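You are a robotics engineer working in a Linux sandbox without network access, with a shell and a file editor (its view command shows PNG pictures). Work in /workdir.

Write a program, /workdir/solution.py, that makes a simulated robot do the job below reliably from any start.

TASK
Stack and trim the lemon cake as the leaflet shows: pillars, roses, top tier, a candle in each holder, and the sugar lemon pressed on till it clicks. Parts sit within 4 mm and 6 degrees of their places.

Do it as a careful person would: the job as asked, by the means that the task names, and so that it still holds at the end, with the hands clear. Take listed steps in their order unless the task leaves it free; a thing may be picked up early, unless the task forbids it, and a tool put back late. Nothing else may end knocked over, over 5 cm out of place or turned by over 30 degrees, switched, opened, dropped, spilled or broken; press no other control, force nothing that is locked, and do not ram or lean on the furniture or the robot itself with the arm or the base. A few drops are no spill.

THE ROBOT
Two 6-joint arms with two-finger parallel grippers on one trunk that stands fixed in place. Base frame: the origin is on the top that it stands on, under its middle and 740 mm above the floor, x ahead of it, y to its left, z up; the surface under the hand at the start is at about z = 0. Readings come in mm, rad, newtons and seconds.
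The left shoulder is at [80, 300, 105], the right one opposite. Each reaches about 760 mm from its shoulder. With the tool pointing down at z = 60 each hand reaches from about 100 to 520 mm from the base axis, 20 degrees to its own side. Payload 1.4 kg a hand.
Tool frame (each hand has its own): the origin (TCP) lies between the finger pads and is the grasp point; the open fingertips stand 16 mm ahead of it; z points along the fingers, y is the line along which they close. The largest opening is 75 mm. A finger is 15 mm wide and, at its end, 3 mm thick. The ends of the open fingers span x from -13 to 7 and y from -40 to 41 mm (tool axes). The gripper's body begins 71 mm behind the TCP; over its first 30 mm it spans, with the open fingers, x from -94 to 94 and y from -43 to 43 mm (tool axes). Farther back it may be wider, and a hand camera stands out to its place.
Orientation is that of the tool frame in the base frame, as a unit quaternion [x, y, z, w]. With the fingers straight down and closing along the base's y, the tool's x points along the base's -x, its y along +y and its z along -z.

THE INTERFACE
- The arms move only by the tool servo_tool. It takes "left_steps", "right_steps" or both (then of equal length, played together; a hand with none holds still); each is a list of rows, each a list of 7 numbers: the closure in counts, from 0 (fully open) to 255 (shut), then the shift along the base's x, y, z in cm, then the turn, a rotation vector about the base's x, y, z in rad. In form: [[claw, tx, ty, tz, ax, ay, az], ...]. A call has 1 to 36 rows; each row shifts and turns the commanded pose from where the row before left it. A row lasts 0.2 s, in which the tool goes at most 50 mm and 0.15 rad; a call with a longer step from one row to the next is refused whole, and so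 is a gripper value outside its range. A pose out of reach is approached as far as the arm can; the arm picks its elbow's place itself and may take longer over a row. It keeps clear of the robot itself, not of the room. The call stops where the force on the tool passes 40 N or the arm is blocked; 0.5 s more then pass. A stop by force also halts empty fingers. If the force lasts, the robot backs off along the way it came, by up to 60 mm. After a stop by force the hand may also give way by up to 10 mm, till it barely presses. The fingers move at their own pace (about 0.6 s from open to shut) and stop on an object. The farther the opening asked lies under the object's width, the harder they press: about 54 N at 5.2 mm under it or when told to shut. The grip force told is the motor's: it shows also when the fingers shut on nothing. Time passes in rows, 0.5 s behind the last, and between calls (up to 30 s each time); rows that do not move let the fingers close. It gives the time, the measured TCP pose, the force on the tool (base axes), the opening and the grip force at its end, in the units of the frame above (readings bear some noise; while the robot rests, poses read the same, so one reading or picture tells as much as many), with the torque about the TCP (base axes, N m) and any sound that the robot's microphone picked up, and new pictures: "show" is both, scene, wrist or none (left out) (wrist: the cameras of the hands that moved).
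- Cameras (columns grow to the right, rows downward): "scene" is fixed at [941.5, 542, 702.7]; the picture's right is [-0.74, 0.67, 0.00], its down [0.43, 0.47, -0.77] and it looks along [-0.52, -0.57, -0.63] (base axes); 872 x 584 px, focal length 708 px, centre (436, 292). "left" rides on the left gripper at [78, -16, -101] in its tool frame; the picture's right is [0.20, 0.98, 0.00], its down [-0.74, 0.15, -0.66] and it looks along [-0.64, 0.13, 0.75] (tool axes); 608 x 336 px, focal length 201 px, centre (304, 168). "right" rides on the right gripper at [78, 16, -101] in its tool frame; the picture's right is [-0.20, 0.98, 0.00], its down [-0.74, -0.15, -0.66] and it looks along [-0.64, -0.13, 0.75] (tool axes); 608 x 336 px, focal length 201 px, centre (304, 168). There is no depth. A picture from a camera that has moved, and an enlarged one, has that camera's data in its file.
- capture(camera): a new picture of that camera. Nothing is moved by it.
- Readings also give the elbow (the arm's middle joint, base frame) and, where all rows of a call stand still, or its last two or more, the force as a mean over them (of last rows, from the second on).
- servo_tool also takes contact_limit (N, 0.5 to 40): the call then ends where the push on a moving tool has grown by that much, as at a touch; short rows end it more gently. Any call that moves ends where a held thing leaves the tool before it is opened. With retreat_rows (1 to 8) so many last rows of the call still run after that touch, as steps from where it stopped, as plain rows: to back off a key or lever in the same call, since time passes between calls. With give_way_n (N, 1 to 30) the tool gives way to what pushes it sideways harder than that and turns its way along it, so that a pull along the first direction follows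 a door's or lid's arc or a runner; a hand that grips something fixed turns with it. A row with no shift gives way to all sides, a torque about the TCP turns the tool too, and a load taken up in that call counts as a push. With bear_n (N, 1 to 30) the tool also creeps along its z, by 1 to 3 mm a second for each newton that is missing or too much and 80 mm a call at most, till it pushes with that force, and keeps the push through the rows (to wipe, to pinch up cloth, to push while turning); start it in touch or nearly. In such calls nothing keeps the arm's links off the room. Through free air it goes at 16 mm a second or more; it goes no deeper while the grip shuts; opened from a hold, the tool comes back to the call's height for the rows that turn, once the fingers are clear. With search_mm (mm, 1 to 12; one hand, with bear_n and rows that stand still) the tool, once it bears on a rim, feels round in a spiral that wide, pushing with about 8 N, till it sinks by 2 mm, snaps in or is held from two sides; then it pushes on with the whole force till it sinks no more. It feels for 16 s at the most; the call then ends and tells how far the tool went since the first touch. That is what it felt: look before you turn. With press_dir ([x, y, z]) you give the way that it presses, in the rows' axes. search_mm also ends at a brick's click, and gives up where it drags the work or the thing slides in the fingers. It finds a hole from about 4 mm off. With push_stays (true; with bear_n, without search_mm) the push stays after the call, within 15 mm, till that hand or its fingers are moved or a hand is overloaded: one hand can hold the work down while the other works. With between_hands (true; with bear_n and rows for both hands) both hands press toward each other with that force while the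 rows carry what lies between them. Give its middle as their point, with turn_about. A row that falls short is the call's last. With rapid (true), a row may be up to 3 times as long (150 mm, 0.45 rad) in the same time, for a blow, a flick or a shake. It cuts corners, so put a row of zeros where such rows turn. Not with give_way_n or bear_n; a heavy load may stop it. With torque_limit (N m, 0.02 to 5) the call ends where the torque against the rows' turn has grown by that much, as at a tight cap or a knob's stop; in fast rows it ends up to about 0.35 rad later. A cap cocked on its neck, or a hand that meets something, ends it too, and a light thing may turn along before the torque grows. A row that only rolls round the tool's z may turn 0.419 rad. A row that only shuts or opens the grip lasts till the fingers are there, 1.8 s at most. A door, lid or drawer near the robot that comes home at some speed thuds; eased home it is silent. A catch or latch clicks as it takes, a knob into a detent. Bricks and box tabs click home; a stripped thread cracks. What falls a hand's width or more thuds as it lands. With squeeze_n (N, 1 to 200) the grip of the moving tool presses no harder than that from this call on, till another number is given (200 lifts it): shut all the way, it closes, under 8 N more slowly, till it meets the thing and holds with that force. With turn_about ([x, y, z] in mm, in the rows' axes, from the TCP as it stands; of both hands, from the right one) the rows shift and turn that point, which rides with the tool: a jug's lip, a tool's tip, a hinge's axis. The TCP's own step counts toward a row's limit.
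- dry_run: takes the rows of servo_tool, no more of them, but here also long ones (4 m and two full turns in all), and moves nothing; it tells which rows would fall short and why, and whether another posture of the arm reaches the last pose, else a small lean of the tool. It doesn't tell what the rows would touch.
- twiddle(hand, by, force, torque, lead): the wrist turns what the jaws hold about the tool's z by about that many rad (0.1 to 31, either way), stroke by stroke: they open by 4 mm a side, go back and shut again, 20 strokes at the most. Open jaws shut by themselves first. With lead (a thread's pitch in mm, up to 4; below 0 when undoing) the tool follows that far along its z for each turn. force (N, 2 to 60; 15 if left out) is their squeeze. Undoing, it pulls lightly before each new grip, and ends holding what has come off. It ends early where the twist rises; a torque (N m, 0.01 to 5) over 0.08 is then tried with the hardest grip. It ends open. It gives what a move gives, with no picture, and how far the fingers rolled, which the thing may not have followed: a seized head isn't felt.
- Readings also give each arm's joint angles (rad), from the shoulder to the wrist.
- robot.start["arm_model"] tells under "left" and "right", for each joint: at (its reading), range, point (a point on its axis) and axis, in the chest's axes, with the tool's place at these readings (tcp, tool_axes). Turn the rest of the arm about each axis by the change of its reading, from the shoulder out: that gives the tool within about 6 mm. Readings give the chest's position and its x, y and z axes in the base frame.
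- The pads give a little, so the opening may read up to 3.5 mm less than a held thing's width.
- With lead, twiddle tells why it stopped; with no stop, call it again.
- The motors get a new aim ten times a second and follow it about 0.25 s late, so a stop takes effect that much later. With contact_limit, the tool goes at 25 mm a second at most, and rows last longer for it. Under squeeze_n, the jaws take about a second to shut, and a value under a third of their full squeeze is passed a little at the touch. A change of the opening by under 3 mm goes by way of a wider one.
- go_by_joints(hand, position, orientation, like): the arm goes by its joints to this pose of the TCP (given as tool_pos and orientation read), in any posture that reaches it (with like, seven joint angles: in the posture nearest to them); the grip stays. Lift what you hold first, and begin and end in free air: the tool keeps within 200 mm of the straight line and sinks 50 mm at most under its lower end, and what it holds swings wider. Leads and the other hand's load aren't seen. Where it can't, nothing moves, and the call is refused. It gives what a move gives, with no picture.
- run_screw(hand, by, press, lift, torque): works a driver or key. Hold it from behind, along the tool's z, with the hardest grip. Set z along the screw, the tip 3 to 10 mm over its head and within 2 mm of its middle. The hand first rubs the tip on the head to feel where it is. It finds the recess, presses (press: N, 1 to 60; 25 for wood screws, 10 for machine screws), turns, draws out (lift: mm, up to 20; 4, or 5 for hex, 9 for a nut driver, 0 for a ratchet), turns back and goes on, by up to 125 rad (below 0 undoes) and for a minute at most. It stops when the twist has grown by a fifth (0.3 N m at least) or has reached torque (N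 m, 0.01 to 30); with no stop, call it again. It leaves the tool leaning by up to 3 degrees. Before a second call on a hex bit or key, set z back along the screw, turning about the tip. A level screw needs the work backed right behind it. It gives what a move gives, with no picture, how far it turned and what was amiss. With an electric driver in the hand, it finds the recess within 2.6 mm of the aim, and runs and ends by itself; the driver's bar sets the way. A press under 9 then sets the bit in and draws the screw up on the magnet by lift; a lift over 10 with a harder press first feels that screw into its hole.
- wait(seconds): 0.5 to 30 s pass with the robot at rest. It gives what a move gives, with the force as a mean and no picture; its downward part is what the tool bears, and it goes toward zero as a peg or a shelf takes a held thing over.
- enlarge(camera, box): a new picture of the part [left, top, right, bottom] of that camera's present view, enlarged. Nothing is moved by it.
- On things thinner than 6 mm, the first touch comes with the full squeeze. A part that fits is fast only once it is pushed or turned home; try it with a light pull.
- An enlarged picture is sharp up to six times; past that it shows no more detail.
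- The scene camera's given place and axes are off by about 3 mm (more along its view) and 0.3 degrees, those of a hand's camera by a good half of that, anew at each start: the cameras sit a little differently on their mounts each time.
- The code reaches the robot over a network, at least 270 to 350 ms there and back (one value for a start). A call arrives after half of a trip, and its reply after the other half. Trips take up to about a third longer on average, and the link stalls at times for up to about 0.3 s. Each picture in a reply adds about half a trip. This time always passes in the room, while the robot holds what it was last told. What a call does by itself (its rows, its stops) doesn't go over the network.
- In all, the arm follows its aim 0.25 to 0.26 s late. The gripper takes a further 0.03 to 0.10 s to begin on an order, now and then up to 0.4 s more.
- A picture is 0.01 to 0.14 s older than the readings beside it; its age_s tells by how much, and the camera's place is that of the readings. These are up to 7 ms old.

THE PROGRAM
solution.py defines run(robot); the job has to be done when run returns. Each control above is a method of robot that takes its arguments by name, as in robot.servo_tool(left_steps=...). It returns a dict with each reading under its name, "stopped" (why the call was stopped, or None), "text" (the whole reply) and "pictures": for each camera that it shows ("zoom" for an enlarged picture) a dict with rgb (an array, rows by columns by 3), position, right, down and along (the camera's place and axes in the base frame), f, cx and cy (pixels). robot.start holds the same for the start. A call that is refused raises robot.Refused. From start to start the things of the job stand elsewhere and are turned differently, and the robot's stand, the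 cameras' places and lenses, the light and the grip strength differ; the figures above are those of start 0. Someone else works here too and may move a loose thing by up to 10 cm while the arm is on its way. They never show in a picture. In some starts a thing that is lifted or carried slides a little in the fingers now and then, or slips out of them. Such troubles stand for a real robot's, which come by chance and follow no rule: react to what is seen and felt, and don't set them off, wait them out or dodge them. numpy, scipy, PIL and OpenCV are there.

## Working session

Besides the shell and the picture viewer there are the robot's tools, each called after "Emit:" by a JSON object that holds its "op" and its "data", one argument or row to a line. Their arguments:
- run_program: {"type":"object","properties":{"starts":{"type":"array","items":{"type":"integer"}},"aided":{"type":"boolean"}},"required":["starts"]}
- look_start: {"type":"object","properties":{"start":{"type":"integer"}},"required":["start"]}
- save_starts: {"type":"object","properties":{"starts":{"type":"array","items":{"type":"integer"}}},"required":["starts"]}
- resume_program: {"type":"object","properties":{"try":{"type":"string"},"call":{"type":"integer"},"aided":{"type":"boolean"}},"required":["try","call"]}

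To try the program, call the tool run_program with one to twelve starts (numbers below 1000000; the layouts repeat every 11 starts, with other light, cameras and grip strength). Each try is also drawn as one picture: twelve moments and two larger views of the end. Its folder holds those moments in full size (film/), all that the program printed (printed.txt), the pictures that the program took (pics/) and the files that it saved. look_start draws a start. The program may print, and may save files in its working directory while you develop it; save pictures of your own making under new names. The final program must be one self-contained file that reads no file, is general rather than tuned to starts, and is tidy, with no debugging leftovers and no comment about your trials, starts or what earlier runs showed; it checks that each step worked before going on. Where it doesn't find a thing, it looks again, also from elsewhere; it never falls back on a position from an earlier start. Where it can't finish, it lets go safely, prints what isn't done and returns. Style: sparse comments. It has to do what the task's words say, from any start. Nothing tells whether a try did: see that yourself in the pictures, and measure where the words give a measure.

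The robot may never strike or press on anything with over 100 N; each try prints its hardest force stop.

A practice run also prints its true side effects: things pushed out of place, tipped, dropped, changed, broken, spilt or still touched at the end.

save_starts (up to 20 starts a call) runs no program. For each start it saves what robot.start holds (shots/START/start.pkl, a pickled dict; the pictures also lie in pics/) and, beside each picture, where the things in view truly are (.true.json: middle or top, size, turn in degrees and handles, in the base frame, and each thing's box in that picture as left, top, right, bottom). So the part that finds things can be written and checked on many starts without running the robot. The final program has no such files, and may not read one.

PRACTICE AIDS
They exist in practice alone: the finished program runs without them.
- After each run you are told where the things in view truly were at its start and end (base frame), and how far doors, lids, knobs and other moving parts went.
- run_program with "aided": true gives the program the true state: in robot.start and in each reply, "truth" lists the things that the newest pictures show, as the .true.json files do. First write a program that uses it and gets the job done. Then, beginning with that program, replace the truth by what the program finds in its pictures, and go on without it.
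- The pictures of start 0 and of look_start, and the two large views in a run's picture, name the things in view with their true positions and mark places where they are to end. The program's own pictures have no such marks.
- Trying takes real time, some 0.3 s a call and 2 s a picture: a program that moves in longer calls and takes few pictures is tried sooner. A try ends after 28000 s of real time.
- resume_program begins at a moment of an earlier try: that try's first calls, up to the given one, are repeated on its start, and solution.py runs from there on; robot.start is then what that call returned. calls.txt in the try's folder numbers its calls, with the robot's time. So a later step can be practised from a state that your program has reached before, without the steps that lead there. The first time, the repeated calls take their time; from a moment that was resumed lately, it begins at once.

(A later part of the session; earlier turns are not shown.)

Emit:
{"op": "run_program", "data": {
  "starts": [22,23,24,25,26,27,28,29,30,31,32]
}}

```text
start 22: the program ran to its end; ended at 312 s after 160 calls; force stops 0; side effects: none; picture: runs/016_start22/film.png
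truly, at the start (base frame, mm): bottom cake tier middle [467.0, -14.0, 33.0], turned 82.0 degrees; cake pillar middle [444.0, -275.0, 49.0], turned 97.0 degrees; cake pillar middle [438.0, -220.0, 49.0], turned 97.0 degrees; cake pillar middle [385.0, -282.0, 49.0], turned 97.0 degrees; cake pillar middle [378.0, -228.0, 49.0], turned 97.0 degrees; sugar rose middle [509.0, 185.0, 25.0], turned 85.0 degrees; sugar rose middle [515.0, 255.0, 25.0], turned 85.0 degrees; sugar rose middle [521.0, 325.0, 25.0], turned 85.0 degrees; sugar rose middle [460.0, 190.0, 25.0], turned 85.0 degrees; sugar rose middle [465.0, 259.0, 25.0], turned 85.0 degrees; sugar rose middle [471.0, 329.0, 25.0], turned 85.0 degrees; top cake tier middle [467.0, -378.0, 82.0], turned 97.0 degrees; candle holder middle [406.0, 182.0, 22.0], turned 85.0 degrees; cake candle middle [356.0, 186.0, 38.0], turned 85.0 degrees; candle holder middle [410.0, 236.0, 22.0], turned 85.0 degrees; cake candle middle [361.0, 241.0, 38.0], turned 85.0 degrees
truly, at the end (base frame, mm): bottom cake tier middle [467.0, -14.0, 33.0], turned 82.0 degrees; cake pillar middle [443.0, 18.0, 79.0], turned -143.0 degrees; cake pillar middle [491.0, -46.0, 79.0], turned 160.0 degrees; cake pillar middle [435.0, -38.0, 79.0], turned -166.0 degrees; cake pillar middle [499.0, 10.0, 79.0], turned -136.0 degrees; sugar rose middle [509.0, 185.0, 25.0], turned 85.0 degrees; sugar rose middle [515.0, 255.0, 25.0], turned 85.0 degrees; sugar rose middle [521.0, 325.0, 25.0], turned 85.0 degrees; sugar rose middle [460.0, 190.0, 25.0], turned 85.0 degrees; sugar rose middle [465.0, 259.0, 25.0], turned 85.0 degrees; sugar rose middle [471.0, 329.0, 25.0], turned 85.0 degrees; top cake tier middle [467.0, -378.0, 82.0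], turned 97.0 degrees; candle holder middle [406.0, 182.0, 22.0], turned 85.0 degrees; cake candle middle [356.0, 186.0, 38.0], turned 85.0 degrees; candle holder middle [410.0, 236.0, 22.0], turned 85.0 degrees; cake candle middle [361.0, 241.0, 38.0], turned 85.0 degrees
^^^^^^^^^^^^^^^^^^^^^^^^^^^^^^^^
  File "solution.py", line 1154, in astray
    share, amount = world.share(world.observe('scene', picture, slot), slot)
                                ~~~~~~~~~~~~~^^^^^^^^^^^^^^^^^^^^^^^^
  File "solution.py", line 1498, in _obs
    pickle.dump((d, name, {q: v for q, v in picture.items() if q != 'rgb'}, _LOG['k'], [x for x in a if not isinstance(x, Slot)], self.x), open('s%03d.pkl' % n, 'wb'))
    ~~~~~~~~~~~^^^^^^^^^^^^^^^^^^^^^^^^^^^^^^^^^^^^^^^^^^^^^^^^^^^^^^^^^^^^^^^^^^^^^^^^^^^^^^^^^^^^^^^^^^^^^^^^^^^^^^^^^^^^^^^^^^^^^^^^^^^^^^^^^^^^^^^^^^^^^^^^^^^^^^^^
_pickle.PicklingError: Can't pickle <class '<run_path>.Slot'>: import of module '<run_path>' failed

real 648 s

start 23: the program ran to its end; ended at 372 s after 197 calls; force stops 0; side effects: none; picture: runs/016_start23/film.png
truly, at the start (base frame, mm): bottom cake tier middle [501.0, 70.0, 33.0], turned 79.0 degrees; cake pillar middle [448.0, -232.0, 49.0], turned 92.0 degrees; cake pillar middle [446.0, -177.0, 49.0], turned 92.0 degrees; cake pillar middle [388.0, -234.0, 49.0], turned 92.0 degrees; cake pillar middle [386.0, -179.0, 49.0], turned 92.0 degrees; sugar rose middle [514.0, 294.0, 25.0], turned 81.0 degrees; sugar rose middle [525.0, 363.0, 25.0], turned 81.0 degrees; sugar rose middle [537.0, 432.0, 25.0], turned 81.0 degrees; sugar rose middle [465.0, 302.0, 25.0], turned 81.0 degrees; sugar rose middle [476.0, 371.0, 25.0], turned 81.0 degrees; sugar rose middle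 [487.0, 440.0, 25.0], turned 81.0 degrees; top cake tier middle [461.0, -337.0, 82.0], turned 92.0 degrees; candle holder middle [410.0, 299.0, 22.0], turned 81.0 degrees; cake candle middle [361.0, 307.0, 38.0], turned 81.0 degrees; candle holder middle [419.0, 353.0, 22.0], turned 81.0 degrees; cake candle middle [370.0, 361.0, 38.0], turned 81.0 degrees
truly, at the end (base frame, mm): bottom cake tier middle [501.0, 70.0, 33.0], turned 79.0 degrees; cake pillar middle [479.0, 104.0, 79.0], turned 104.0 degrees; cake pillar middle [524.0, 38.0, 79.0], turned -176.0 degrees; cake pillar middle [468.0, 49.0, 79.0], turned -159.0 degrees; cake pillar middle [534.0, 93.0, 79.0], turned 119.0 degrees; sugar rose middle [514.0, 294.0, 25.0], turned 81.0 degrees; sugar rose middle [525.0, 363.0, 25.0], turned 81.0 degrees; sugar rose middle [537.0, 432.0, 25.0], turned 81.0 degrees; sugar rose middle [465.0, 302.0, 25.0], turned 81.0 degrees; sugar rose middle [476.0, 371.0, 25.0], turned 81.0 degrees; sugar rose middle [487.0, 440.0, 25.0], turned 81.0 degrees; top cake tier middle [461.0, -337.0, 82.0], turned 92.0 degrees; candle holder middle [410.0, 299.0, 22.0], turned 81.0 degrees; cake candle middle [361.0, 307.0, 38.0], turned 81.0 degrees; candle holder middle [419.0, 353.0, 22.0], turned 81.0 degrees; cake candle middle [370.0, 361.0, 38.0], turned 81.0 degrees
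^^^^^^^^^^^^^^^^^^^^^^^^^^^^^^^^
  File "solution.py", line 1154, in astray
    share, amount = world.share(world.observe('scene', picture, slot), slot)
                                ~~~~~~~~~~~~~^^^^^^^^^^^^^^^^^^^^^^^^
  File "solution.py", line 1498, in _obs
    pickle.dump((d, name, {q: v for q, v in picture.items() if q != 'rgb'}, _LOG['k'], [x for x in a if not isinstance(x, Slot)], self.x), open('s%03d.pkl' % n, 'wb'))
    ~~~~~~~~~~~^^^^^^^^^^^^^^^^^^^^^^^^^^^^^^^^^^^^^^^^^^^^^^^^^^^^^^^^^^^^^^^^^^^^^^^^^^^^^^^^^^^^^^^^^^^^^^^^^^^^^^^^^^^^^^^^^^^^^^^^^^^^^^^^^^^^^^^^^^^^^^^^^^^^^^^^
_pickle.PicklingError: Can't pickle <class '<run_path>.Slot'>: import of module '<run_path>' failed

real 713 s

start 24: the program ran to its end; ended at 252 s after 134 calls; force stops 0; side effects: none; picture: runs/016_start24/film.png
truly, at the start (base frame, mm): bottom cake tier middle [397.0, 141.0, 33.0], turned 87.0 degrees; cake pillar middle [400.0, -131.0, 49.0], turned 105.0 degrees; cake pillar middle [386.0, -78.0, 49.0], turned 105.0 degrees; cake pillar middle [342.0, -146.0, 49.0], turned 105.0 degrees; cake pillar middle [328.0, -93.0, 49.0], turned 105.0 degrees; sugar rose middle [467.0, 341.0, 25.0], turned 80.0 degrees; sugar rose middle [479.0, 410.0, 25.0], turned 80.0 degrees; sugar rose middle [491.0, 479.0, 25.0], turned 80.0 degrees; sugar rose middle [418.0, 349.0, 25.0], turned 80.0 degrees; sugar rose middle [430.0, 418.0, 25.0], turned 80.0 degrees; sugar rose middle [441.0, 487.0, 25.0], turned 80.0 degrees; top cake tier middle [437.0, -230.0, 82.0], turned 105.0 degrees; candle holder middle [364.0, 346.0, 22.0], turned 80.0 degrees; cake candle middle [314.0, 354.0, 38.0], turned 80.0 degrees; candle holder middle [373.0, 400.0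, 22.0], turned 80.0 degrees; cake candle middle [323.0, 408.0, 38.0], turned 80.0 degrees
truly, at the end (base frame, mm): bottom cake tier middle [397.0, 141.0, 33.0], turned 87.0 degrees; cake pillar middle [370.0, 171.0, 79.0], turned -131.0 degrees; cake pillar middle [424.0, 112.0, 79.0], turned 179.0 degrees; cake pillar middle [427.0, 169.0, 79.0], turned 101.0 degrees; cake pillar middle [368.0, 115.0, 79.0], turned 62.0 degrees; sugar rose middle [467.0, 341.0, 25.0], turned 80.0 degrees; sugar rose middle [479.0, 410.0, 25.0], turned 80.0 degrees; sugar rose middle [491.0, 479.0, 25.0], turned 80.0 degrees; sugar rose middle [418.0, 349.0, 25.0], turned 80.0 degrees; sugar rose middle [430.0, 418.0, 25.0], turned 80.0 degrees; sugar rose middle [441.0, 487.0, 25.0], turned 80.0 degrees; top cake tier middle [437.0, -230.0, 82.0], turned 105.0 degrees; candle holder middle [364.0, 346.0, 22.0], turned 80.0 degrees; cake candle middle [314.0, 354.0, 38.0], turned 80.0 degrees; candle holder middle [373.0, 400.0, 22.0], turned 80.0 degrees; cake candle middle [323.0, 408.0, 38.0], turned 80.0 degrees
^^^^^^^^^^^^^^^^^^^^^^^^^^^^^^^^
  File "solution.py", line 1154, in astray
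    share, amount = world.share(world.observe('scene', picture, slot), slot)
                                ~~~~~~~~~~~~~^^^^^^^^^^^^^^^^^^^^^^^^
  File "solution.py", line 1498, in _obs
    pickle.dump((d, name, {q: v for q, v in picture.items() if q != 'rgb'}, _LOG['k'], [x for x in a if not isinstance(x, Slot)], self.x), open('s%03d.pkl' % n, 'wb'))
    ~~~~~~~~~~~^^^^^^^^^^^^^^^^^^^^^^^^^^^^^^^^^^^^^^^^^^^^^^^^^^^^^^^^^^^^^^^^^^^^^^^^^^^^^^^^^^^^^^^^^^^^^^^^^^^^^^^^^^^^^^^^^^^^^^^^^^^^^^^^^^^^^^^^^^^^^^^^^^^^^^^^
_pickle.PicklingError: Can't pickle <class '<run_path>.Slot'>: import of module '<run_path>' failed

real 541 s

start 25: the program ran to its end; ended at 354 s after 190 calls; force stops 0; side effects: none; picture: runs/016_start25/film.png
truly, at the start (base frame, mm): bottom cake tier middle [474.0, -37.0, 33.0], turned 63.0 degrees; cake pillar middle [424.0, -320.0, 49.0], turned 82.0 degrees; cake pillar middle [432.0, -266.0, 49.0], turned 82.0 degrees; cake pillar middle [365.0, -312.0, 49.0], turned 82.0 degrees; cake pillar middle [372.0, -257.0, 49.0], turned 82.0 degrees; sugar rose middle [520.0, 182.0, 25.0], turned 82.0 degrees; sugar rose middle [529.0, 251.0, 25.0], turned 82.0 degrees; sugar rose middle [539.0, 321.0, 25.0], turned 82.0 degrees; sugar rose middle [470.0, 189.0, 25.0], turned 82.0 degrees; sugar rose middle [480.0, 258.0, 25.0], turned 82.0 degrees; sugar rose middle [490.0, 328.0, 25.0], turned 82.0 degrees; top cake tier middle [419.0, -426.0, 82.0], turned 82.0 degrees; candle holder middle [416.0, 184.0, 22.0], turned 82.0 degrees; cake candle middle [366.0, 191.0, 38.0], turned 82.0 degrees; candle holder middle [424.0, 238.0, 22.0], turned 82.0 degrees; cake candle middle [374.0, 245.0, 38.0], turned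 82.0 degrees
truly, at the end (base frame, mm): bottom cake tier middle [474.0, -37.0, 33.0], turned 63.0 degrees; cake pillar middle [436.0, -49.0, 79.0], turned 171.0 degrees; cake pillar middle [486.0, -74.0, 79.0], turned 138.0 degrees; cake pillar middle [462.0, 1.0, 79.0], turned 139.0 degrees; cake pillar middle [512.0, -24.0, 79.0], turned 132.0 degrees; sugar rose middle [520.0, 182.0, 25.0], turned 82.0 degrees; sugar rose middle [529.0, 251.0, 25.0], turned 82.0 degrees; sugar rose middle [539.0, 321.0, 25.0], turned 82.0 degrees; sugar rose middle [470.0, 189.0, 25.0], turned 82.0 degrees; sugar rose middle [480.0, 258.0, 25.0], turned 82.0 degrees; sugar rose middle [490.0, 328.0, 25.0], turned 82.0 degrees; top cake tier middle [417.0, -395.0, 82.0], turned 83.0 degrees; candle holder middle [416.0, 184.0, 22.0], turned 82.0 degrees; cake candle middle [366.0, 191.0, 38.0], turned 82.0 degrees; candle holder middle [424.0, 238.0, 22.0], turned 82.0 degrees; cake candle middle [374.0, 245.0, 38.0], turned 82.0 degrees
^^^^^^^^^^^^^^^^^^^^^^^^^^^^^^^^
  File "solution.py", line 1154, in astray
    share, amount = world.share(world.observe('scene', picture, slot), slot)
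                                ~~~~~~~~~~~~~^^^^^^^^^^^^^^^^^^^^^^^^
  File "solution.py", line 1498, in _obs
    pickle.dump((d, name, {q: v for q, v in picture.items() if q != 'rgb'}, _LOG['k'], [x for x in a if not isinstance(x, Slot)], self.x), open('s%03d.pkl' % n, 'wb'))
    ~~~~~~~~~~~^^^^^^^^^^^^^^^^^^^^^^^^^^^^^^^^^^^^^^^^^^^^^^^^^^^^^^^^^^^^^^^^^^^^^^^^^^^^^^^^^^^^^^^^^^^^^^^^^^^^^^^^^^^^^^^^^^^^^^^^^^^^^^^^^^^^^^^^^^^^^^^^^^^^^^^^
_pickle.PicklingError: Can't pickle <class '<run_path>.Slot'>: import of module '<run_path>' failed

real 695 s

start 26: the program did not end by itself; ended at 32 s after 13 calls; force stops 0; side effects: none; picture: runs/016_start26/film.png
truly, at the start (base frame, mm): bottom cake tier middle [489.0, -43.0, 33.0], turned 73.0 degrees; cake pillar middle [427.0, -294.0, 49.0], turned 101.0 degrees; cake pillar middle [417.0, -240.0, 49.0], turned 101.0 degrees; cake pillar middle [368.0, -306.0, 49.0], turned 101.0 degrees; cake pillar middle [358.0, -252.0, 49.0], turned 101.0 degrees; sugar rose middle [539.0, 196.0, 25.0], turned 101.0 degrees; sugar rose middle [526.0, 265.0, 25.0], turned 101.0 degrees; sugar rose middle [513.0, 334.0, 25.0], turned 101.0 degrees; sugar rose middle [490.0, 187.0, 25.0], turned 101.0 degrees; sugar rose middle [477.0, 256.0, 25.0], turned 101.0 degrees; sugar rose middle [464.0, 325.0, 25.0], turned 101.0 degrees; top cake tier middle [456.0, -396.0, 82.0], turned 101.0 degrees; candle holder middle [440.0, 165.0, 22.0], turned 101.0 degrees; cake candle middle [391.0, 156.0, 38.0], turned 101.0 degrees; candle holder middle [430.0, 219.0, 22.0], turned 101.0 degrees; cake candle middle [380.0, 210.0, 38.0], turned 101.0 degrees
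truly, at the end (base frame, mm): bottom cake tier middle [489.0, -43.0, 33.0], turned 73.0 degrees; cake pillar middle [427.0, -294.0, 49.0], turned 101.0 degrees; cake pillar middle [417.0, -240.0, 49.0], turned 101.0 degrees; cake pillar middle [368.0, -306.0, 49.0], turned 101.0 degrees; cake pillar middle [358.0, -252.0, 49.0], turned 101.0 degrees; sugar rose middle [539.0, 196.0, 25.0], turned 101.0 degrees; sugar rose middle [526.0, 265.0, 25.0], turned 101.0 degrees; sugar rose middle [513.0, 334.0, 25.0], turned 101.0 degrees; sugar rose middle [490.0, 187.0, 25.0], turned 101.0 degrees; sugar rose middle [477.0, 256.0, 25.0], turned 101.0 degrees; sugar rose middle [464.0, 325.0, 25.0], turned 101.0 degrees; top cake tier middle [456.0, -396.0, 82.0], turned 101.0 degrees; candle holder middle [440.0, 165.0, 22.0], turned 101.0 degrees; cake candle middle [391.0, 156.0, 38.0], turned 101.0 degrees; candle holder middle [430.0, 219.0, 22.0], turned 101.0 degrees; cake candle middle [380.0, 210.0, 38.0], turned 101.0 degrees

start 27: the program ran to its end; ended at 277 s after 155 calls; force stops 0; side effects: none; picture: runs/016_start27/film.png
truly, at the start (base frame, mm): bottom cake tier middle [487.0, -89.0, 33.0], turned 75.0 degrees; cake pillar middle [461.0, -340.0, 49.0], turned 92.0 degrees; cake pillar middle [459.0, -285.0, 49.0], turned 92.0 degrees; cake pillar middle [401.0, -343.0, 49.0], turned 92.0 degrees; cake pillar middle [399.0, -288.0, 49.0], turned 92.0 degrees; sugar rose middle [517.0, 211.0, 25.0], turned 77.0 degrees; sugar rose middle [532.0, 279.0, 25.0], turned 77.0 degrees; sugar rose middle [548.0, 347.0, 25.0], turned 77.0 degrees; sugar rose middle [468.0, 222.0, 25.0], turned 77.0 degrees; sugar rose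 middle [484.0, 290.0, 25.0], turned 77.0 degrees; sugar rose middle [499.0, 358.0, 25.0], turned 77.0 degrees; top cake tier middle [475.0, -445.0, 82.0], turned 92.0 degrees; candle holder middle [414.0, 221.0, 22.0], turned 77.0 degrees; cake candle middle [365.0, 232.0, 38.0], turned 77.0 degrees; candle holder middle [426.0, 275.0, 22.0], turned 77.0 degrees; cake candle middle [377.0, 286.0, 38.0], turned 77.0 degrees
truly, at the end (base frame, mm): bottom cake tier middle [488.0, -89.0, 33.0], turned 75.0 degrees; cake pillar middle [522.0, -68.0, 79.0], turned 102.0 degrees; cake pillar middle [508.0, -123.0, 79.0], turned 91.0 degrees; cake pillar middle [468.0, -54.0, 79.0], turned 75.0 degrees; cake pillar middle [453.0, -109.0, 79.0], turned 64.0 degrees; sugar rose middle [517.0, 211.0, 25.0], turned 77.0 degrees; sugar rose middle [532.0, 279.0, 25.0], turned 77.0 degrees; sugar rose middle [548.0, 347.0, 25.0], turned 77.0 degrees; sugar rose middle [468.0, 222.0, 25.0], turned 77.0 degrees; sugar rose middle [484.0, 290.0, 25.0], turned 77.0 degrees; sugar rose middle [499.0, 358.0, 25.0], turned 77.0 degrees; top cake tier middle [475.0, -445.0, 82.0], turned 92.0 degrees; candle holder middle [414.0, 221.0, 22.0], turned 77.0 degrees; cake candle middle [365.0, 232.0, 38.0], turned 77.0 degrees; candle holder middle [426.0, 275.0, 22.0], turned 77.0 degrees; cake candle middle [377.0, 286.0, 38.0], turned 77.0 degrees
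^^^^^^^^^^^^^^^^^^^^^^^^^^^^^^^^
  File "solution.py", line 1154, in astray
    share, amount = world.share(world.observe('scene', picture, slot), slot)
                                ~~~~~~~~~~~~~^^^^^^^^^^^^^^^^^^^^^^^^
  File "solution.py", line 1498, in _obs
    pickle.dump((d, name, {q: v for q, v in picture.items() if q != 'rgb'}, _LOG['k'], [x for x in a if not isinstance(x, Slot)], self.x), open('s%03d.pkl' % n, 'wb'))
    ~~~~~~~~~~~^^^^^^^^^^^^^^^^^^^^^^^^^^^^^^^^^^^^^^^^^^^^^^^^^^^^^^^^^^^^^^^^^^^^^^^^^^^^^^^^^^^^^^^^^^^^^^^^^^^^^^^^^^^^^^^^^^^^^^^^^^^^^^^^^^^^^^^^^^^^^^^^^^^^^^^^
_pickle.PicklingError: Can't pickle <class '<run_path>.Slot'>: import of module '<run_path>' failed

real 574 s

start 28: the program did not end by itself; ended at 32 s after 13 calls; force stops 0; side effects: none; picture: runs/016_start28/film.png
truly, at the start (base frame, mm): bottom cake tier middle [446.0, -28.0, 33.0], turned 94.0 degrees; cake pillar middle [432.0, -276.0, 49.0], turned 93.0 degrees; cake pillar middle [430.0, -221.0, 49.0], turned 93.0 degrees; cake pillar middle [372.0, -279.0, 49.0], turned 93.0 degrees; cake pillar middle [370.0, -224.0, 49.0], turned 93.0 degrees; sugar rose middle [546.0, 187.0, 25.0], turned 100.0 degrees; sugar rose middle [533.0, 256.0, 25.0], turned 100.0 degrees; sugar rose middle [520.0, 325.0, 25.0], turned 100.0 degrees; sugar rose middle [496.0, 178.0, 25.0], turned 100.0 degrees; sugar rose middle [484.0, 247.0, 25.0], turned 100.0 degrees; sugar rose middle [471.0, 315.0, 25.0], turned 100.0 degrees; top cake tier middle [447.0, -381.0, 82.0], turned 93.0 degrees; candle holder middle [447.0, 156.0, 22.0], turned 100.0 degrees; cake candle middle [397.0, 147.0, 38.0], turned 100.0 degrees; candle holder middle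 [437.0, 210.0, 22.0], turned 100.0 degrees; cake candle middle [387.0, 201.0, 38.0], turned 100.0 degrees
truly, at the end (base frame, mm): bottom cake tier middle [446.0, -28.0, 33.0], turned 94.0 degrees; cake pillar middle [432.0, -276.0, 49.0], turned 93.0 degrees; cake pillar middle [430.0, -221.0, 49.0], turned 93.0 degrees; cake pillar middle [372.0, -279.0, 49.0], turned 93.0 degrees; cake pillar middle [370.0, -224.0, 49.0], turned 93.0 degrees; sugar rose middle [546.0, 187.0, 25.0], turned 100.0 degrees; sugar rose middle [533.0, 256.0, 25.0], turned 100.0 degrees; sugar rose middle [520.0, 325.0, 25.0], turned 100.0 degrees; sugar rose middle [496.0, 178.0, 25.0], turned 100.0 degrees; sugar rose middle [484.0, 247.0, 25.0], turned 100.0 degrees; sugar rose middle [471.0, 315.0, 25.0], turned 100.0 degrees; top cake tier middle [447.0, -381.0, 82.0], turned 93.0 degrees; candle holder middle [447.0, 156.0, 22.0], turned 100.0 degrees; cake candle middle [397.0, 147.0, 38.0], turned 100.0 degrees; candle holder middle [437.0, 210.0, 22.0], turned 100.0 degrees; cake candle middle [387.0, 201.0, 38.0], turned 100.0 degrees

start 29: the program ran to its end; ended at 243 s after 134 calls; force stops 0; side effects: none; picture: runs/016_start29/film.png
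truly, at the start (base frame, mm): bottom cake tier middle [491.0, -42.0, 33.0], turned 97.0 degrees; cake pillar middle [457.0, -304.0, 49.0], turned 117.0 degrees; cake pillar middle [431.0, -255.0, 49.0], turned 117.0 degrees; cake pillar middle [403.0, -332.0, 49.0], turned 117.0 degrees; cake pillar middle [378.0, -283.0, 49.0], turned 117.0 degrees; sugar rose middle [549.0, 169.0, 25.0], turned 99.0 degrees; sugar rose middle [538.0, 238.0, 25.0], turned 99.0 degrees; sugar rose middle [527.0, 307.0, 25.0], turned 99.0 degrees; sugar rose middle [499.0, 161.0, 25.0], turned 99.0 degrees; sugar rose middle [488.0, 230.0, 25.0], turned 99.0 degrees; sugar rose middle [477.0, 299.0, 25.0], turned 99.0 degrees; top cake tier middle [513.0, -393.0, 82.0], turned 117.0 degrees; candle holder middle [449.0, 140.0, 22.0], turned 99.0 degrees; cake candle middle [399.0, 133.0, 38.0], turned 99.0 degrees; candle holder middle [440.0, 195.0, 22.0], turned 99.0 degrees; cake candle middle [391.0, 187.0, 38.0], turned 99.0 degrees
truly, at the end (base frame, mm): bottom cake tier middle [491.0, -42.0, 33.0], turned 97.0 degrees; cake pillar middle [516.0, -10.0, 79.0], turned 152.0 degrees; cake pillar middle [523.0, -67.0, 79.0], turned 145.0 degrees; cake pillar middle [460.0, -17.0, 79.0], turned 107.0 degrees; cake pillar middle [467.0, -73.0, 79.0], turned 99.0 degrees; sugar rose middle [549.0, 169.0, 25.0], turned 99.0 degrees; sugar rose middle [538.0, 238.0, 25.0], turned 99.0 degrees; sugar rose middle [527.0, 307.0, 25.0], turned 99.0 degrees; sugar rose middle [499.0, 161.0, 25.0], turned 99.0 degrees; sugar rose middle [488.0, 230.0, 25.0], turned 99.0 degrees; sugar rose middle [477.0, 299.0, 25.0], turned 99.0 degrees; top cake tier middle [513.0, -393.0,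 82.0], turned 117.0 degrees; candle holder middle [449.0, 140.0, 22.0], turned 99.0 degrees; cake candle middle [399.0, 133.0, 38.0], turned 99.0 degrees; candle holder middle [440.0, 195.0, 22.0], turned 99.0 degrees; cake candle middle [391.0, 187.0, 38.0], turned 99.0 degrees
^^^^^^^^^^^^^^^^^^^^^^^^^^^^^^^^
  File "solution.py", line 1154, in astray
    share, amount = world.share(world.observe('scene', picture, slot), slot)
                                ~~~~~~~~~~~~~^^^^^^^^^^^^^^^^^^^^^^^^
  File "solution.py", line 1498, in _obs
    pickle.dump((d, name, {q: v for q, v in picture.items() if q != 'rgb'}, _LOG['k'], [x for x in a if not isinstance(x, Slot)], self.x), open('s%03d.pkl' % n, 'wb'))
    ~~~~~~~~~~~^^^^^^^^^^^^^^^^^^^^^^^^^^^^^^^^^^^^^^^^^^^^^^^^^^^^^^^^^^^^^^^^^^^^^^^^^^^^^^^^^^^^^^^^^^^^^^^^^^^^^^^^^^^^^^^^^^^^^^^^^^^^^^^^^^^^^^^^^^^^^^^^^^^^^^^^
_pickle.PicklingError: Can't pickle <class '<run_path>.Slot'>: import of module '<run_path>' failed

real 516 s

start 30: the program ran to its end; ended at 283 s after 170 calls; force stops 0; side effects: none; picture: runs/016_start30/film.png
truly, at the start (base frame, mm): bottom cake tier middle [466.0, -78.0, 33.0], turned 83.0 degrees; cake pillar middle [448.0, -336.0, 49.0], turned 88.0 degrees; cake pillar middle [450.0, -281.0, 49.0], turned 88.0 degrees; cake pillar middle [388.0, -334.0, 49.0], turned 88.0 degrees; cake pillar middle [390.0, -279.0, 49.0], turned 88.0 degrees; sugar rose middle [541.0, 171.0, 25.0], turned 94.0 degrees; sugar rose middle [537.0, 241.0, 25.0], turned 94.0 degrees; sugar rose middle [533.0, 311.0, 25.0], turned 94.0 degrees; sugar rose middle [491.0, 168.0, 25.0], turned 94.0 degrees; sugar rose middle [487.0, 238.0, 25.0], turned 94.0 degrees; sugar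 rose middle [483.0, 308.0, 25.0], turned 94.0 degrees; top cake tier middle [455.0, -441.0, 82.0], turned 88.0 degrees; candle holder middle [439.0, 153.0, 22.0], turned 94.0 degrees; cake candle middle [389.0, 150.0, 38.0], turned 94.0 degrees; candle holder middle [436.0, 208.0, 22.0], turned 94.0 degrees; cake candle middle [386.0, 204.0, 38.0], turned 94.0 degrees
truly, at the end (base frame, mm): bottom cake tier middle [466.0, -78.0, 33.0], turned 83.0 degrees; cake pillar middle [497.0, -53.0, 79.0], turned 89.0 degrees; cake pillar middle [490.0, -109.0, 79.0], turned 103.0 degrees; cake pillar middle [434.0, -103.0, 79.0], turned 78.0 degrees; cake pillar middle [441.0, -46.0, 79.0], turned 58.0 degrees; sugar rose middle [541.0, 171.0, 25.0], turned 94.0 degrees; sugar rose middle [537.0, 241.0, 25.0], turned 94.0 degrees; sugar rose middle [533.0, 311.0, 25.0], turned 94.0 degrees; sugar rose middle [491.0, 168.0, 25.0], turned 94.0 degrees; sugar rose middle [487.0, 238.0, 25.0], turned 94.0 degrees; sugar rose middle [483.0, 308.0, 25.0], turned 94.0 degrees; top cake tier middle [455.0, -441.0, 82.0], turned 88.0 degrees; candle holder middle [439.0, 153.0, 22.0], turned 94.0 degrees; cake candle middle [389.0, 150.0, 38.0], turned 94.0 degrees; candle holder middle [436.0, 208.0, 22.0], turned 94.0 degrees; cake candle middle [386.0, 204.0, 38.0], turned 94.0 degrees
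^^^^^^^^^^^^^^^^^^^^^^^^^^^^^^^^
  File "solution.py", line 1154, in astray
    share, amount = world.share(world.observe('scene', picture, slot), slot)
                                ~~~~~~~~~~~~~^^^^^^^^^^^^^^^^^^^^^^^^
  File "solution.py", line 1498, in _obs
    pickle.dump((d, name, {q: v for q, v in picture.items() if q != 'rgb'}, _LOG['k'], [x for x in a if not isinstance(x, Slot)], self.x), open('s%03d.pkl' % n, 'wb'))
    ~~~~~~~~~~~^^^^^^^^^^^^^^^^^^^^^^^^^^^^^^^^^^^^^^^^^^^^^^^^^^^^^^^^^^^^^^^^^^^^^^^^^^^^^^^^^^^^^^^^^^^^^^^^^^^^^^^^^^^^^^^^^^^^^^^^^^^^^^^^^^^^^^^^^^^^^^^^^^^^^^^^
_pickle.PicklingError: Can't pickle <class '<run_path>.Slot'>: import of module '<run_path>' failed

real 581 s

start 31: the program ran to its end; ended at 297 s after 154 calls; force stops 0; side effects: none; picture: runs/016_start31/film.png
truly, at the start (base frame, mm): bottom cake tier middle [475.0, -15.0, 33.0], turned 108.0 degrees; cake pillar middle [452.0, -324.0, 49.0], turned 94.0 degrees; cake pillar middle [449.0, -269.0, 49.0], turned 94.0 degrees; cake pillar middle [392.0, -328.0, 49.0], turned 94.0 degrees; cake pillar middle [389.0, -273.0, 49.0], turned 94.0 degrees; sugar rose middle [517.0, 220.0, 25.0], turned 77.0 degrees; sugar rose middle [532.0, 288.0, 25.0], turned 77.0 degrees; sugar rose middle [548.0, 357.0, 25.0], turned 77.0 degrees; sugar rose middle [468.0, 231.0, 25.0], turned 77.0 degrees; sugar rose middle [484.0, 300.0, 25.0], turned 77.0 degrees; sugar rose middle [499.0, 368.0, 25.0], turned 77.0 degrees; top cake tier middle [469.0, -428.0, 82.0], turned 94.0 degrees; candle holder middle [414.0, 231.0, 22.0], turned 77.0 degrees; cake candle middle [365.0, 242.0, 38.0], turned 77.0 degrees; candle holder middle [426.0, 285.0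, 22.0], turned 77.0 degrees; cake candle middle [377.0, 296.0, 38.0], turned 77.0 degrees
truly, at the end (base frame, mm): bottom cake tier middle [475.0, -15.0, 33.0], turned 108.0 degrees; cake pillar middle [511.0, -33.0, 79.0], turned 124.0 degrees; cake pillar middle [494.0, 21.0, 79.0], turned -161.0 degrees; cake pillar middle [457.0, -50.0, 79.0], turned -162.0 degrees; cake pillar middle [440.0, 4.0, 79.0], turned 77.0 degrees; sugar rose middle [517.0, 220.0, 25.0], turned 77.0 degrees; sugar rose middle [532.0, 288.0, 25.0], turned 77.0 degrees; sugar rose middle [548.0, 357.0, 25.0], turned 77.0 degrees; sugar rose middle [468.0, 231.0, 25.0], turned 77.0 degrees; sugar rose middle [484.0, 300.0, 25.0], turned 77.0 degrees; sugar rose middle [499.0, 368.0, 25.0], turned 77.0 degrees; top cake tier middle [469.0, -428.0, 82.0], turned 94.0 degrees; candle holder middle [414.0, 231.0, 22.0], turned 77.0 degrees; cake candle middle [365.0, 242.0, 38.0], turned 77.0 degrees; candle holder middle [426.0, 285.0, 22.0], turned 77.0 degrees; cake candle middle [377.0, 296.0, 38.0], turned 77.0 degrees
^^^^^^^^^^^^^^^^^^^^^^^^^^^^^^^^
  File "solution.py", line 1154, in astray
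    share, amount = world.share(world.observe('scene', picture, slot), slot)
                                ~~~~~~~~~~~~~^^^^^^^^^^^^^^^^^^^^^^^^
  File "solution.py", line 1498, in _obs
    pickle.dump((d, name, {q: v for q, v in picture.items() if q != 'rgb'}, _LOG['k'], [x for x in a if not isinstance(x, Slot)], self.x), open('s%03d.pkl' % n, 'wb'))
    ~~~~~~~~~~~^^^^^^^^^^^^^^^^^^^^^^^^^^^^^^^^^^^^^^^^^^^^^^^^^^^^^^^^^^^^^^^^^^^^^^^^^^^^^^^^^^^^^^^^^^^^^^^^^^^^^^^^^^^^^^^^^^^^^^^^^^^^^^^^^^^^^^^^^^^^^^^^^^^^^^^^
_pickle.PicklingError: Can't pickle <class '<run_path>.Slot'>: import of module '<run_path>' failed

real 598 s

start 32: the program ran to its end; ended at 280 s after 145 calls; force stops 0; side effects: none; picture: runs/016_start32/film.png
truly, at the start (base frame, mm): bottom cake tier middle [408.0, 66.0, 33.0], turned 86.0 degrees; cake pillar middle [420.0, -182.0, 49.0], turned 98.0 degrees; cake pillar middle [413.0, -127.0, 49.0], turned 98.0 degrees; cake pillar middle [361.0, -189.0, 49.0], turned 98.0 degrees; cake pillar middle [354.0, -135.0, 49.0], turned 98.0 degrees; sugar rose middle [534.0, 266.0, 25.0], turned 86.0 degrees; sugar rose middle [539.0, 335.0, 25.0], turned 86.0 degrees; sugar rose middle [544.0, 405.0, 25.0], turned 86.0 degrees; sugar rose middle [484.0, 269.0, 25.0], turned 86.0 degrees; sugar rose middle [489.0, 339.0, 25.0], turned 86.0 degrees; sugar rose middle [494.0, 409.0, 25.0], turned 86.0 degrees; top cake tier middle [444.0, -284.0, 82.0], turned 98.0 degrees; candle holder middle [430.0, 261.0, 22.0], turned 86.0 degrees; cake candle middle [380.0, 265.0, 38.0], turned 86.0 degrees; candle holder middle [434.0, 316.0, 22.0], turned 86.0 degrees; cake candle middle [384.0, 320.0, 38.0], turned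 86.0 degrees
truly, at the end (base frame, mm): bottom cake tier middle [408.0, 66.0, 33.0], turned 86.0 degrees; cake pillar middle [378.0, 40.0, 79.0], turned 86.0 degrees; cake pillar middle [435.0, 36.0, 79.0], turned 97.0 degrees; cake pillar middle [381.0, 96.0, 79.0], turned -160.0 degrees; cake pillar middle [438.0, 92.0, 79.0], turned 91.0 degrees; sugar rose middle [534.0, 266.0, 25.0], turned 86.0 degrees; sugar rose middle [539.0, 335.0, 25.0], turned 86.0 degrees; sugar rose middle [544.0, 405.0, 25.0], turned 86.0 degrees; sugar rose middle [484.0, 269.0, 25.0], turned 86.0 degrees; sugar rose middle [489.0, 339.0, 25.0], turned 86.0 degrees; sugar rose middle [494.0, 409.0, 25.0], turned 86.0 degrees; top cake tier middle [444.0, -284.0, 82.0], turned 98.0 degrees; candle holder middle [430.0, 261.0, 22.0], turned 86.0 degrees; cake candle middle [380.0, 265.0, 38.0], turned 86.0 degrees; candle holder middle [434.0, 316.0, 22.0], turned 86.0 degrees; cake candle middle [384.0, 320.0, 38.0], turned 86.0 degrees
^^^^^^^^^^^^^^^^^^^^^^^^^^^^^^^^
  File "solution.py", line 1154, in astray
    share, amount = world.share(world.observe('scene', picture, slot), slot)
                                ~~~~~~~~~~~~~^^^^^^^^^^^^^^^^^^^^^^^^
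  File "solution.py", line 1498, in _obs
    pickle.dump((d, name, {q: v for q, v in picture.items() if q != 'rgb'}, _LOG['k'], [x for x in a if not isinstance(x, Slot)], self.x), open('s%03d.pkl' % n, 'wb'))
    ~~~~~~~~~~~^^^^^^^^^^^^^^^^^^^^^^^^^^^^^^^^^^^^^^^^^^^^^^^^^^^^^^^^^^^^^^^^^^^^^^^^^^^^^^^^^^^^^^^^^^^^^^^^^^^^^^^^^^^^^^^^^^^^^^^^^^^^^^^^^^^^^^^^^^^^^^^^^^^^^^^^
_pickle.PicklingError: Can't pickle <class '<run_path>.Slot'>: import of module '<run_path>' failed

real 568 s
```

```bash
cd /workdir; tail -4 runs/016_start26/log.txt; cat runs/016_start26/printed.txt; tail -3 runs/016_start26/calls.txt; tail -3 runs/016_start28/log.txt; ls -la --time-style=full-iso runs/016_start*/log.txt runs/016_start*/i001.png | awk '{print $7,$9}' | sort | head -30; free -m; cat /sys/fs/cgroup/memory.max /sys/fs/cgroup/memory.events /sys/fs/cgroup/memory.peak 2>/dev/null; dmesg 2>/dev/null | tail -5
```

```text
  10    25 check cake 1.00/89 tray 0.92/371 block 0.95/200 tier 1.00/85 lemon 1.00/23
  11    25   obs 7 left 4.9
  11    25 bearings left tray [  0.87 604.  ]
  11    25 travel left 0.00
11 28.3 s enlarge
12 31.4 s servo_tool
13 31.6 s capture
  11    26   obs 7 left 3.1
  11    26 bearings left tray [  0.87 612.  ]
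  11    26 travel left 0.00
22:00:01.878374633 runs/016_start29/i001.png
22:00:02.834374590 runs/016_start26/i001.png
22:00:03.062374580 runs/016_start22/i001.png
22:00:03.466374561 runs/016_start24/i001.png
22:00:32.206373271 runs/016_start30/i001.png
22:00:36.002373100 runs/016_start31/i001.png
22:00:38.302372997 runs/016_start32/i001.png
22:00:38.490372989 runs/016_start23/i001.png
22:00:46.890372611 runs/016_start26/log.txt
22:01:17.470371238 runs/016_start28/i001.png
22:01:18.130371208 runs/016_start25/i001.png
22:01:18.146371208 runs/016_start27/i001.png
22:01:58.898369378 runs/016_start28/log.txt
22:08:08.926352760 runs/016_start29/log.txt
22:08:34.189349332 runs/016_start24/log.txt
22:09:28.539950608 runs/016_start32/log.txt
22:09:40.143630253 runs/016_start30/log.txt
22:09:57.647592517 runs/016_start31/log.txt
22:10:03.172021950 runs/016_start27/log.txt
22:10:21.683549712 runs/016_start22/log.txt
22:11:54.134342646 runs/016_start23/log.txt
22:12:03.203813732 runs/016_start25/log.txt
               total        used        free      shared  buff/cache   available
Mem:            3987         361        3387          13         464        3626
Swap:              0           0           0
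```

```bash
cd /workdir && cat > dev/stats.py <<'EOF'
import sys,glob,re,numpy as np
nums=lambda l:[float(x) for x in re.findall(r'-?\d+\.?\d*',l)]
for d in sorted(sum([glob.glob(f'/workdir/runs/{a}*') for a in sys.argv[1:]],[])):
    o=d.split('/')[-1]+':'; last=None
    for l in open(d+'/log.txt'):
        w=l.split()
        if len(w)<3: continue
        if w[2]=='ROUTE':
            o+=(' | '+w[3] if w[3]!=last else '')+' %s%d'%(w[4][0],float(w[6]))+('(%.0f)'%float(w[5]) if float(w[5])>12 else ''); last=w[3]
        elif w[2]=='entered':
            m=nums(l.split('entered')[1]); o+='!' if m[2]>3 else '~' if np.hypot(*m[:2])>1.6 else ''
        elif w[2]=='SLID': o+='s'
        elif w[2]=='REPLY': o+='{%s %s}'%(w[0],' '.join(w[3:]).replace('None ','')[:70])
        elif w[2] in('TROUBLE','STRAY'): o+='<%s %s>'%(w[0],' '.join(w[3:])[:44])
        elif w[2]=='pin' and int(w[0])>9: o+='[pin %s %s %s]'%(w[0],w[4],w[5])
        elif w[2]=='travel' and float(w[4])>8: o+='[lack %d]'%float(w[4])
    print(o)
EOF
python dev/stats.py 016
```

```text
016_start22: | pillar r60 r50ss<78 the pillar slid in the fingers>s<84 the pillar slid in the fingers>s r55ss r45
016_start23: | pillar l55 r60 r55~ l35 r55s<178 the pillar slid in the fingers>
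016_start24: | pillar r60s r45 r60 r50
016_start25: | pillar l70 l70 r60[pin 84 tier 0.97]<84 something was moved> l70{89 the left upper arm leant on something, up to 4 N}{92 the left upper arm leant on something, up to 5 N}{93 the left upper arm leant on something, up to 4 N} r60s<154 the pillar slid in the fingers>sss<167 the pillar slid in the fingers>ss
016_start26:
016_start27: | pillar r50 r40s<77 the pillar slid in the fingers> r40s r30
016_start28:
016_start29: | pillar r50 r35 r40 r30
016_start30: | pillar r45s r35 r35s<112 the pillar slid in the fingers>s r25
016_start31: | pillar r45 r60 r35 r45s<134 the pillar slid in the fingers>
016_start32: | pillar l65 r50 r65 r45
```

```bash
cd /workdir && grep -E "grasped|look|grip|SLID|ACROSS|TROUBLE|hover|entered|home|obs" runs/016_start22/log.txt | awk '$1>=60 && $1<=96' | cut -c1-120; grep -h -A1 SLID runs/016*/log.txt | grep -v '^--' | paste - - | cut -c1-100
```

```text
  62   137   obs 31 scene 4.0
  63   137   obs 32 right 2.1
  63   137 look right 1.00 173.00 0.89 96.00 0.00 0
  63   137   obs 33 right 1.8
  63   137 grip 0.89 0.93 85.00 1.27
  63   137 SLID [[ 0.08  0.72 -3.64]
  64   137   obs 34 scene 3.2
  64   137 ACROSS 0.87 92.00 [ 1.15  1.91 -0.54  0.  ]
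  66   144   obs 35 right 2.6
  66   144 look right 0.98 228.00 0.88 97.00 0.00 0
  66   144   obs 36 right 1.9
  66   144 grip 0.88 0.89 96.00 0.25
  70   148   obs 37 right 4.3
  70   148 look right 0.95 223.00 0.87 97.00 0.00 0
  70   148   obs 38 right 4.2
  70   148 grip 0.87 0.96 85.00 0.39
  70   148 hover [ 0.22 -0.9  -1.36]
  74   152   obs 39 right 2.5
  74   152 look right 0.99 229.00 0.89 97.00 0.00 0
  74   152   obs 40 right 2.4
  74   152 grip 0.89 0.95 85.00 0.30
  74   152 hover [0.01 0.41 1.74]
  75   155 entered [0.74 0.74 1.36] [-1.  -0.3  1.9]
  77   157   obs 41 right 1.8
  77   157 look right 0.91 188.00 0.82 71.00 0.00 0
  77   157   obs 42 right 2.3
  77   157 grip 0.82 0.90 58.00 1.13
  77   157 SLID [[-0.59 -0.39 -1.14]
  78   157   obs 43 scene 1.3
  78   157 ACROSS 0.66 53.00 [-1.85 -1.77  0.21  0.  ]
  78   157 TROUBLE the pillar slid in the fingers
  82   169   obs 44 scene 2.9
  83   169   obs 45 right 2.8
  83   169 look right 0.99 146.00 0.90 87.00 0.00 0
  83   169   obs 46 right 2.8
  83   169 grip 0.90 0.97 87.00 1.06
  83   169 SLID [[ 0.66  0.83 -1.78]
  84   169   obs 47 scene 3.1
  84   169 ACROSS 0.92 91.00 [ 3.08  0.76 -1.18  0.  ]
  84   169 TROUBLE the pillar slid in the fingers
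  86   178   obs 48 scene 4.6
  87   178   obs 49 right 5.2
  87   178 look right 0.98 165.00 0.82 96.00 0.00 0
  87   178   obs 50 right 4.8
  87   178 grip 0.82 0.92 85.00 1.13
  87   178 SLID [[ 0.35  0.65 -3.24]
  88   178   obs 51 scene 3.2
  88   178 ACROSS 0.88 91.00 [ 1.6   0.35 -1.61  0.  ]
  90   184   obs 52 right 4.8
  90   184 look right 0.96 234.00 0.89 96.00 0.00 0
  90   184   obs 53 right 4.6
  90   184 grip 0.89 0.95 85.00 0.91
  94   188   obs 54 right 2.6
  94   188 look right 0.95 225.00 0.91 96.00 0.00 0
  94   188   obs 55 right 2.5
  94   188 grip 0.91 0.96 84.00 0.76
  94   188 hover [-0.37  0.67 -1.65]
  96   192 entered [ 0.75 -0.17 -0.1 ] [-0.7  0.8  0.5]
  63   137 SLID [[ 0.08  0.72 -3.64]	 [ 0.21  0.6  -0.68]]
  77   157 SLID [[-0.59 -0.39 -1.14]	 [ 0.71 -0.75  2.25]]
  83   169 SLID [[ 0.66  0.83 -1.78]	 [-0.49  1.1  -2.73]]
  87   178 SLID [[ 0.35  0.65 -3.24]	 [-0.26  0.63 -0.7 ]]
 115   230 SLID [[ 0.08  0.33 -2.74]	 [-0.04 -0.07  0.56]]
 122   240 SLID [[-0.34  0.03 -1.86]	 [ 0.32 -0.5   1.49]]
 177   334 SLID [[-0.78  1.02 -5.74]	 [-0.13  0.07 -0.43]]
  44    92 SLID [[-1.07  0.42 -1.41]	 [ 0.05 -0.61  2.09]]
 153   295 SLID [[ -2.62   3.7  -11.53]	 [ -0.58   0.2   -1.08]]
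 159   305 SLID [[ 0.55  1.31 -5.26]	 [-0.4  -0.7   0.17]]
 162   310 SLID [[ 0.28  0.45 -2.43]	 [-0.24 -0.48  0.47]]
 166   314 SLID [[ 0.18  1.13 -3.71]	 [-0.32 -0.16 -0.06]]
 174   329 SLID [[-0.15  1.39 -5.09]	 [ 0.05 -0.57  0.08]]
 179   334 SLID [[-0.07  1.3  -4.77]	 [-0.12 -0.3  -0.33]]
  76   145 SLID [[-1.93 -1.02 -2.51]	 [ 0.67 -0.81  2.2 ]]
 120   217 SLID [[-1.    0.05 -2.49]	 [ 1.08  0.16  1.47]]
  35    79 SLID [[-0.03  0.41 -3.57]	 [ 0.13  0.53 -0.15]]
 111   196 SLID [[-0.94 -0.52 -0.74]	 [ 1.18 -0.22  2.24]]
 117   203 SLID [[ 1.26  0.22 -0.79]	 [-1.64  0.59 -1.25]]
 133   260 SLID [[-1.11  0.04 -3.28]	 [ 1.19 -0.21  2.34]]
```

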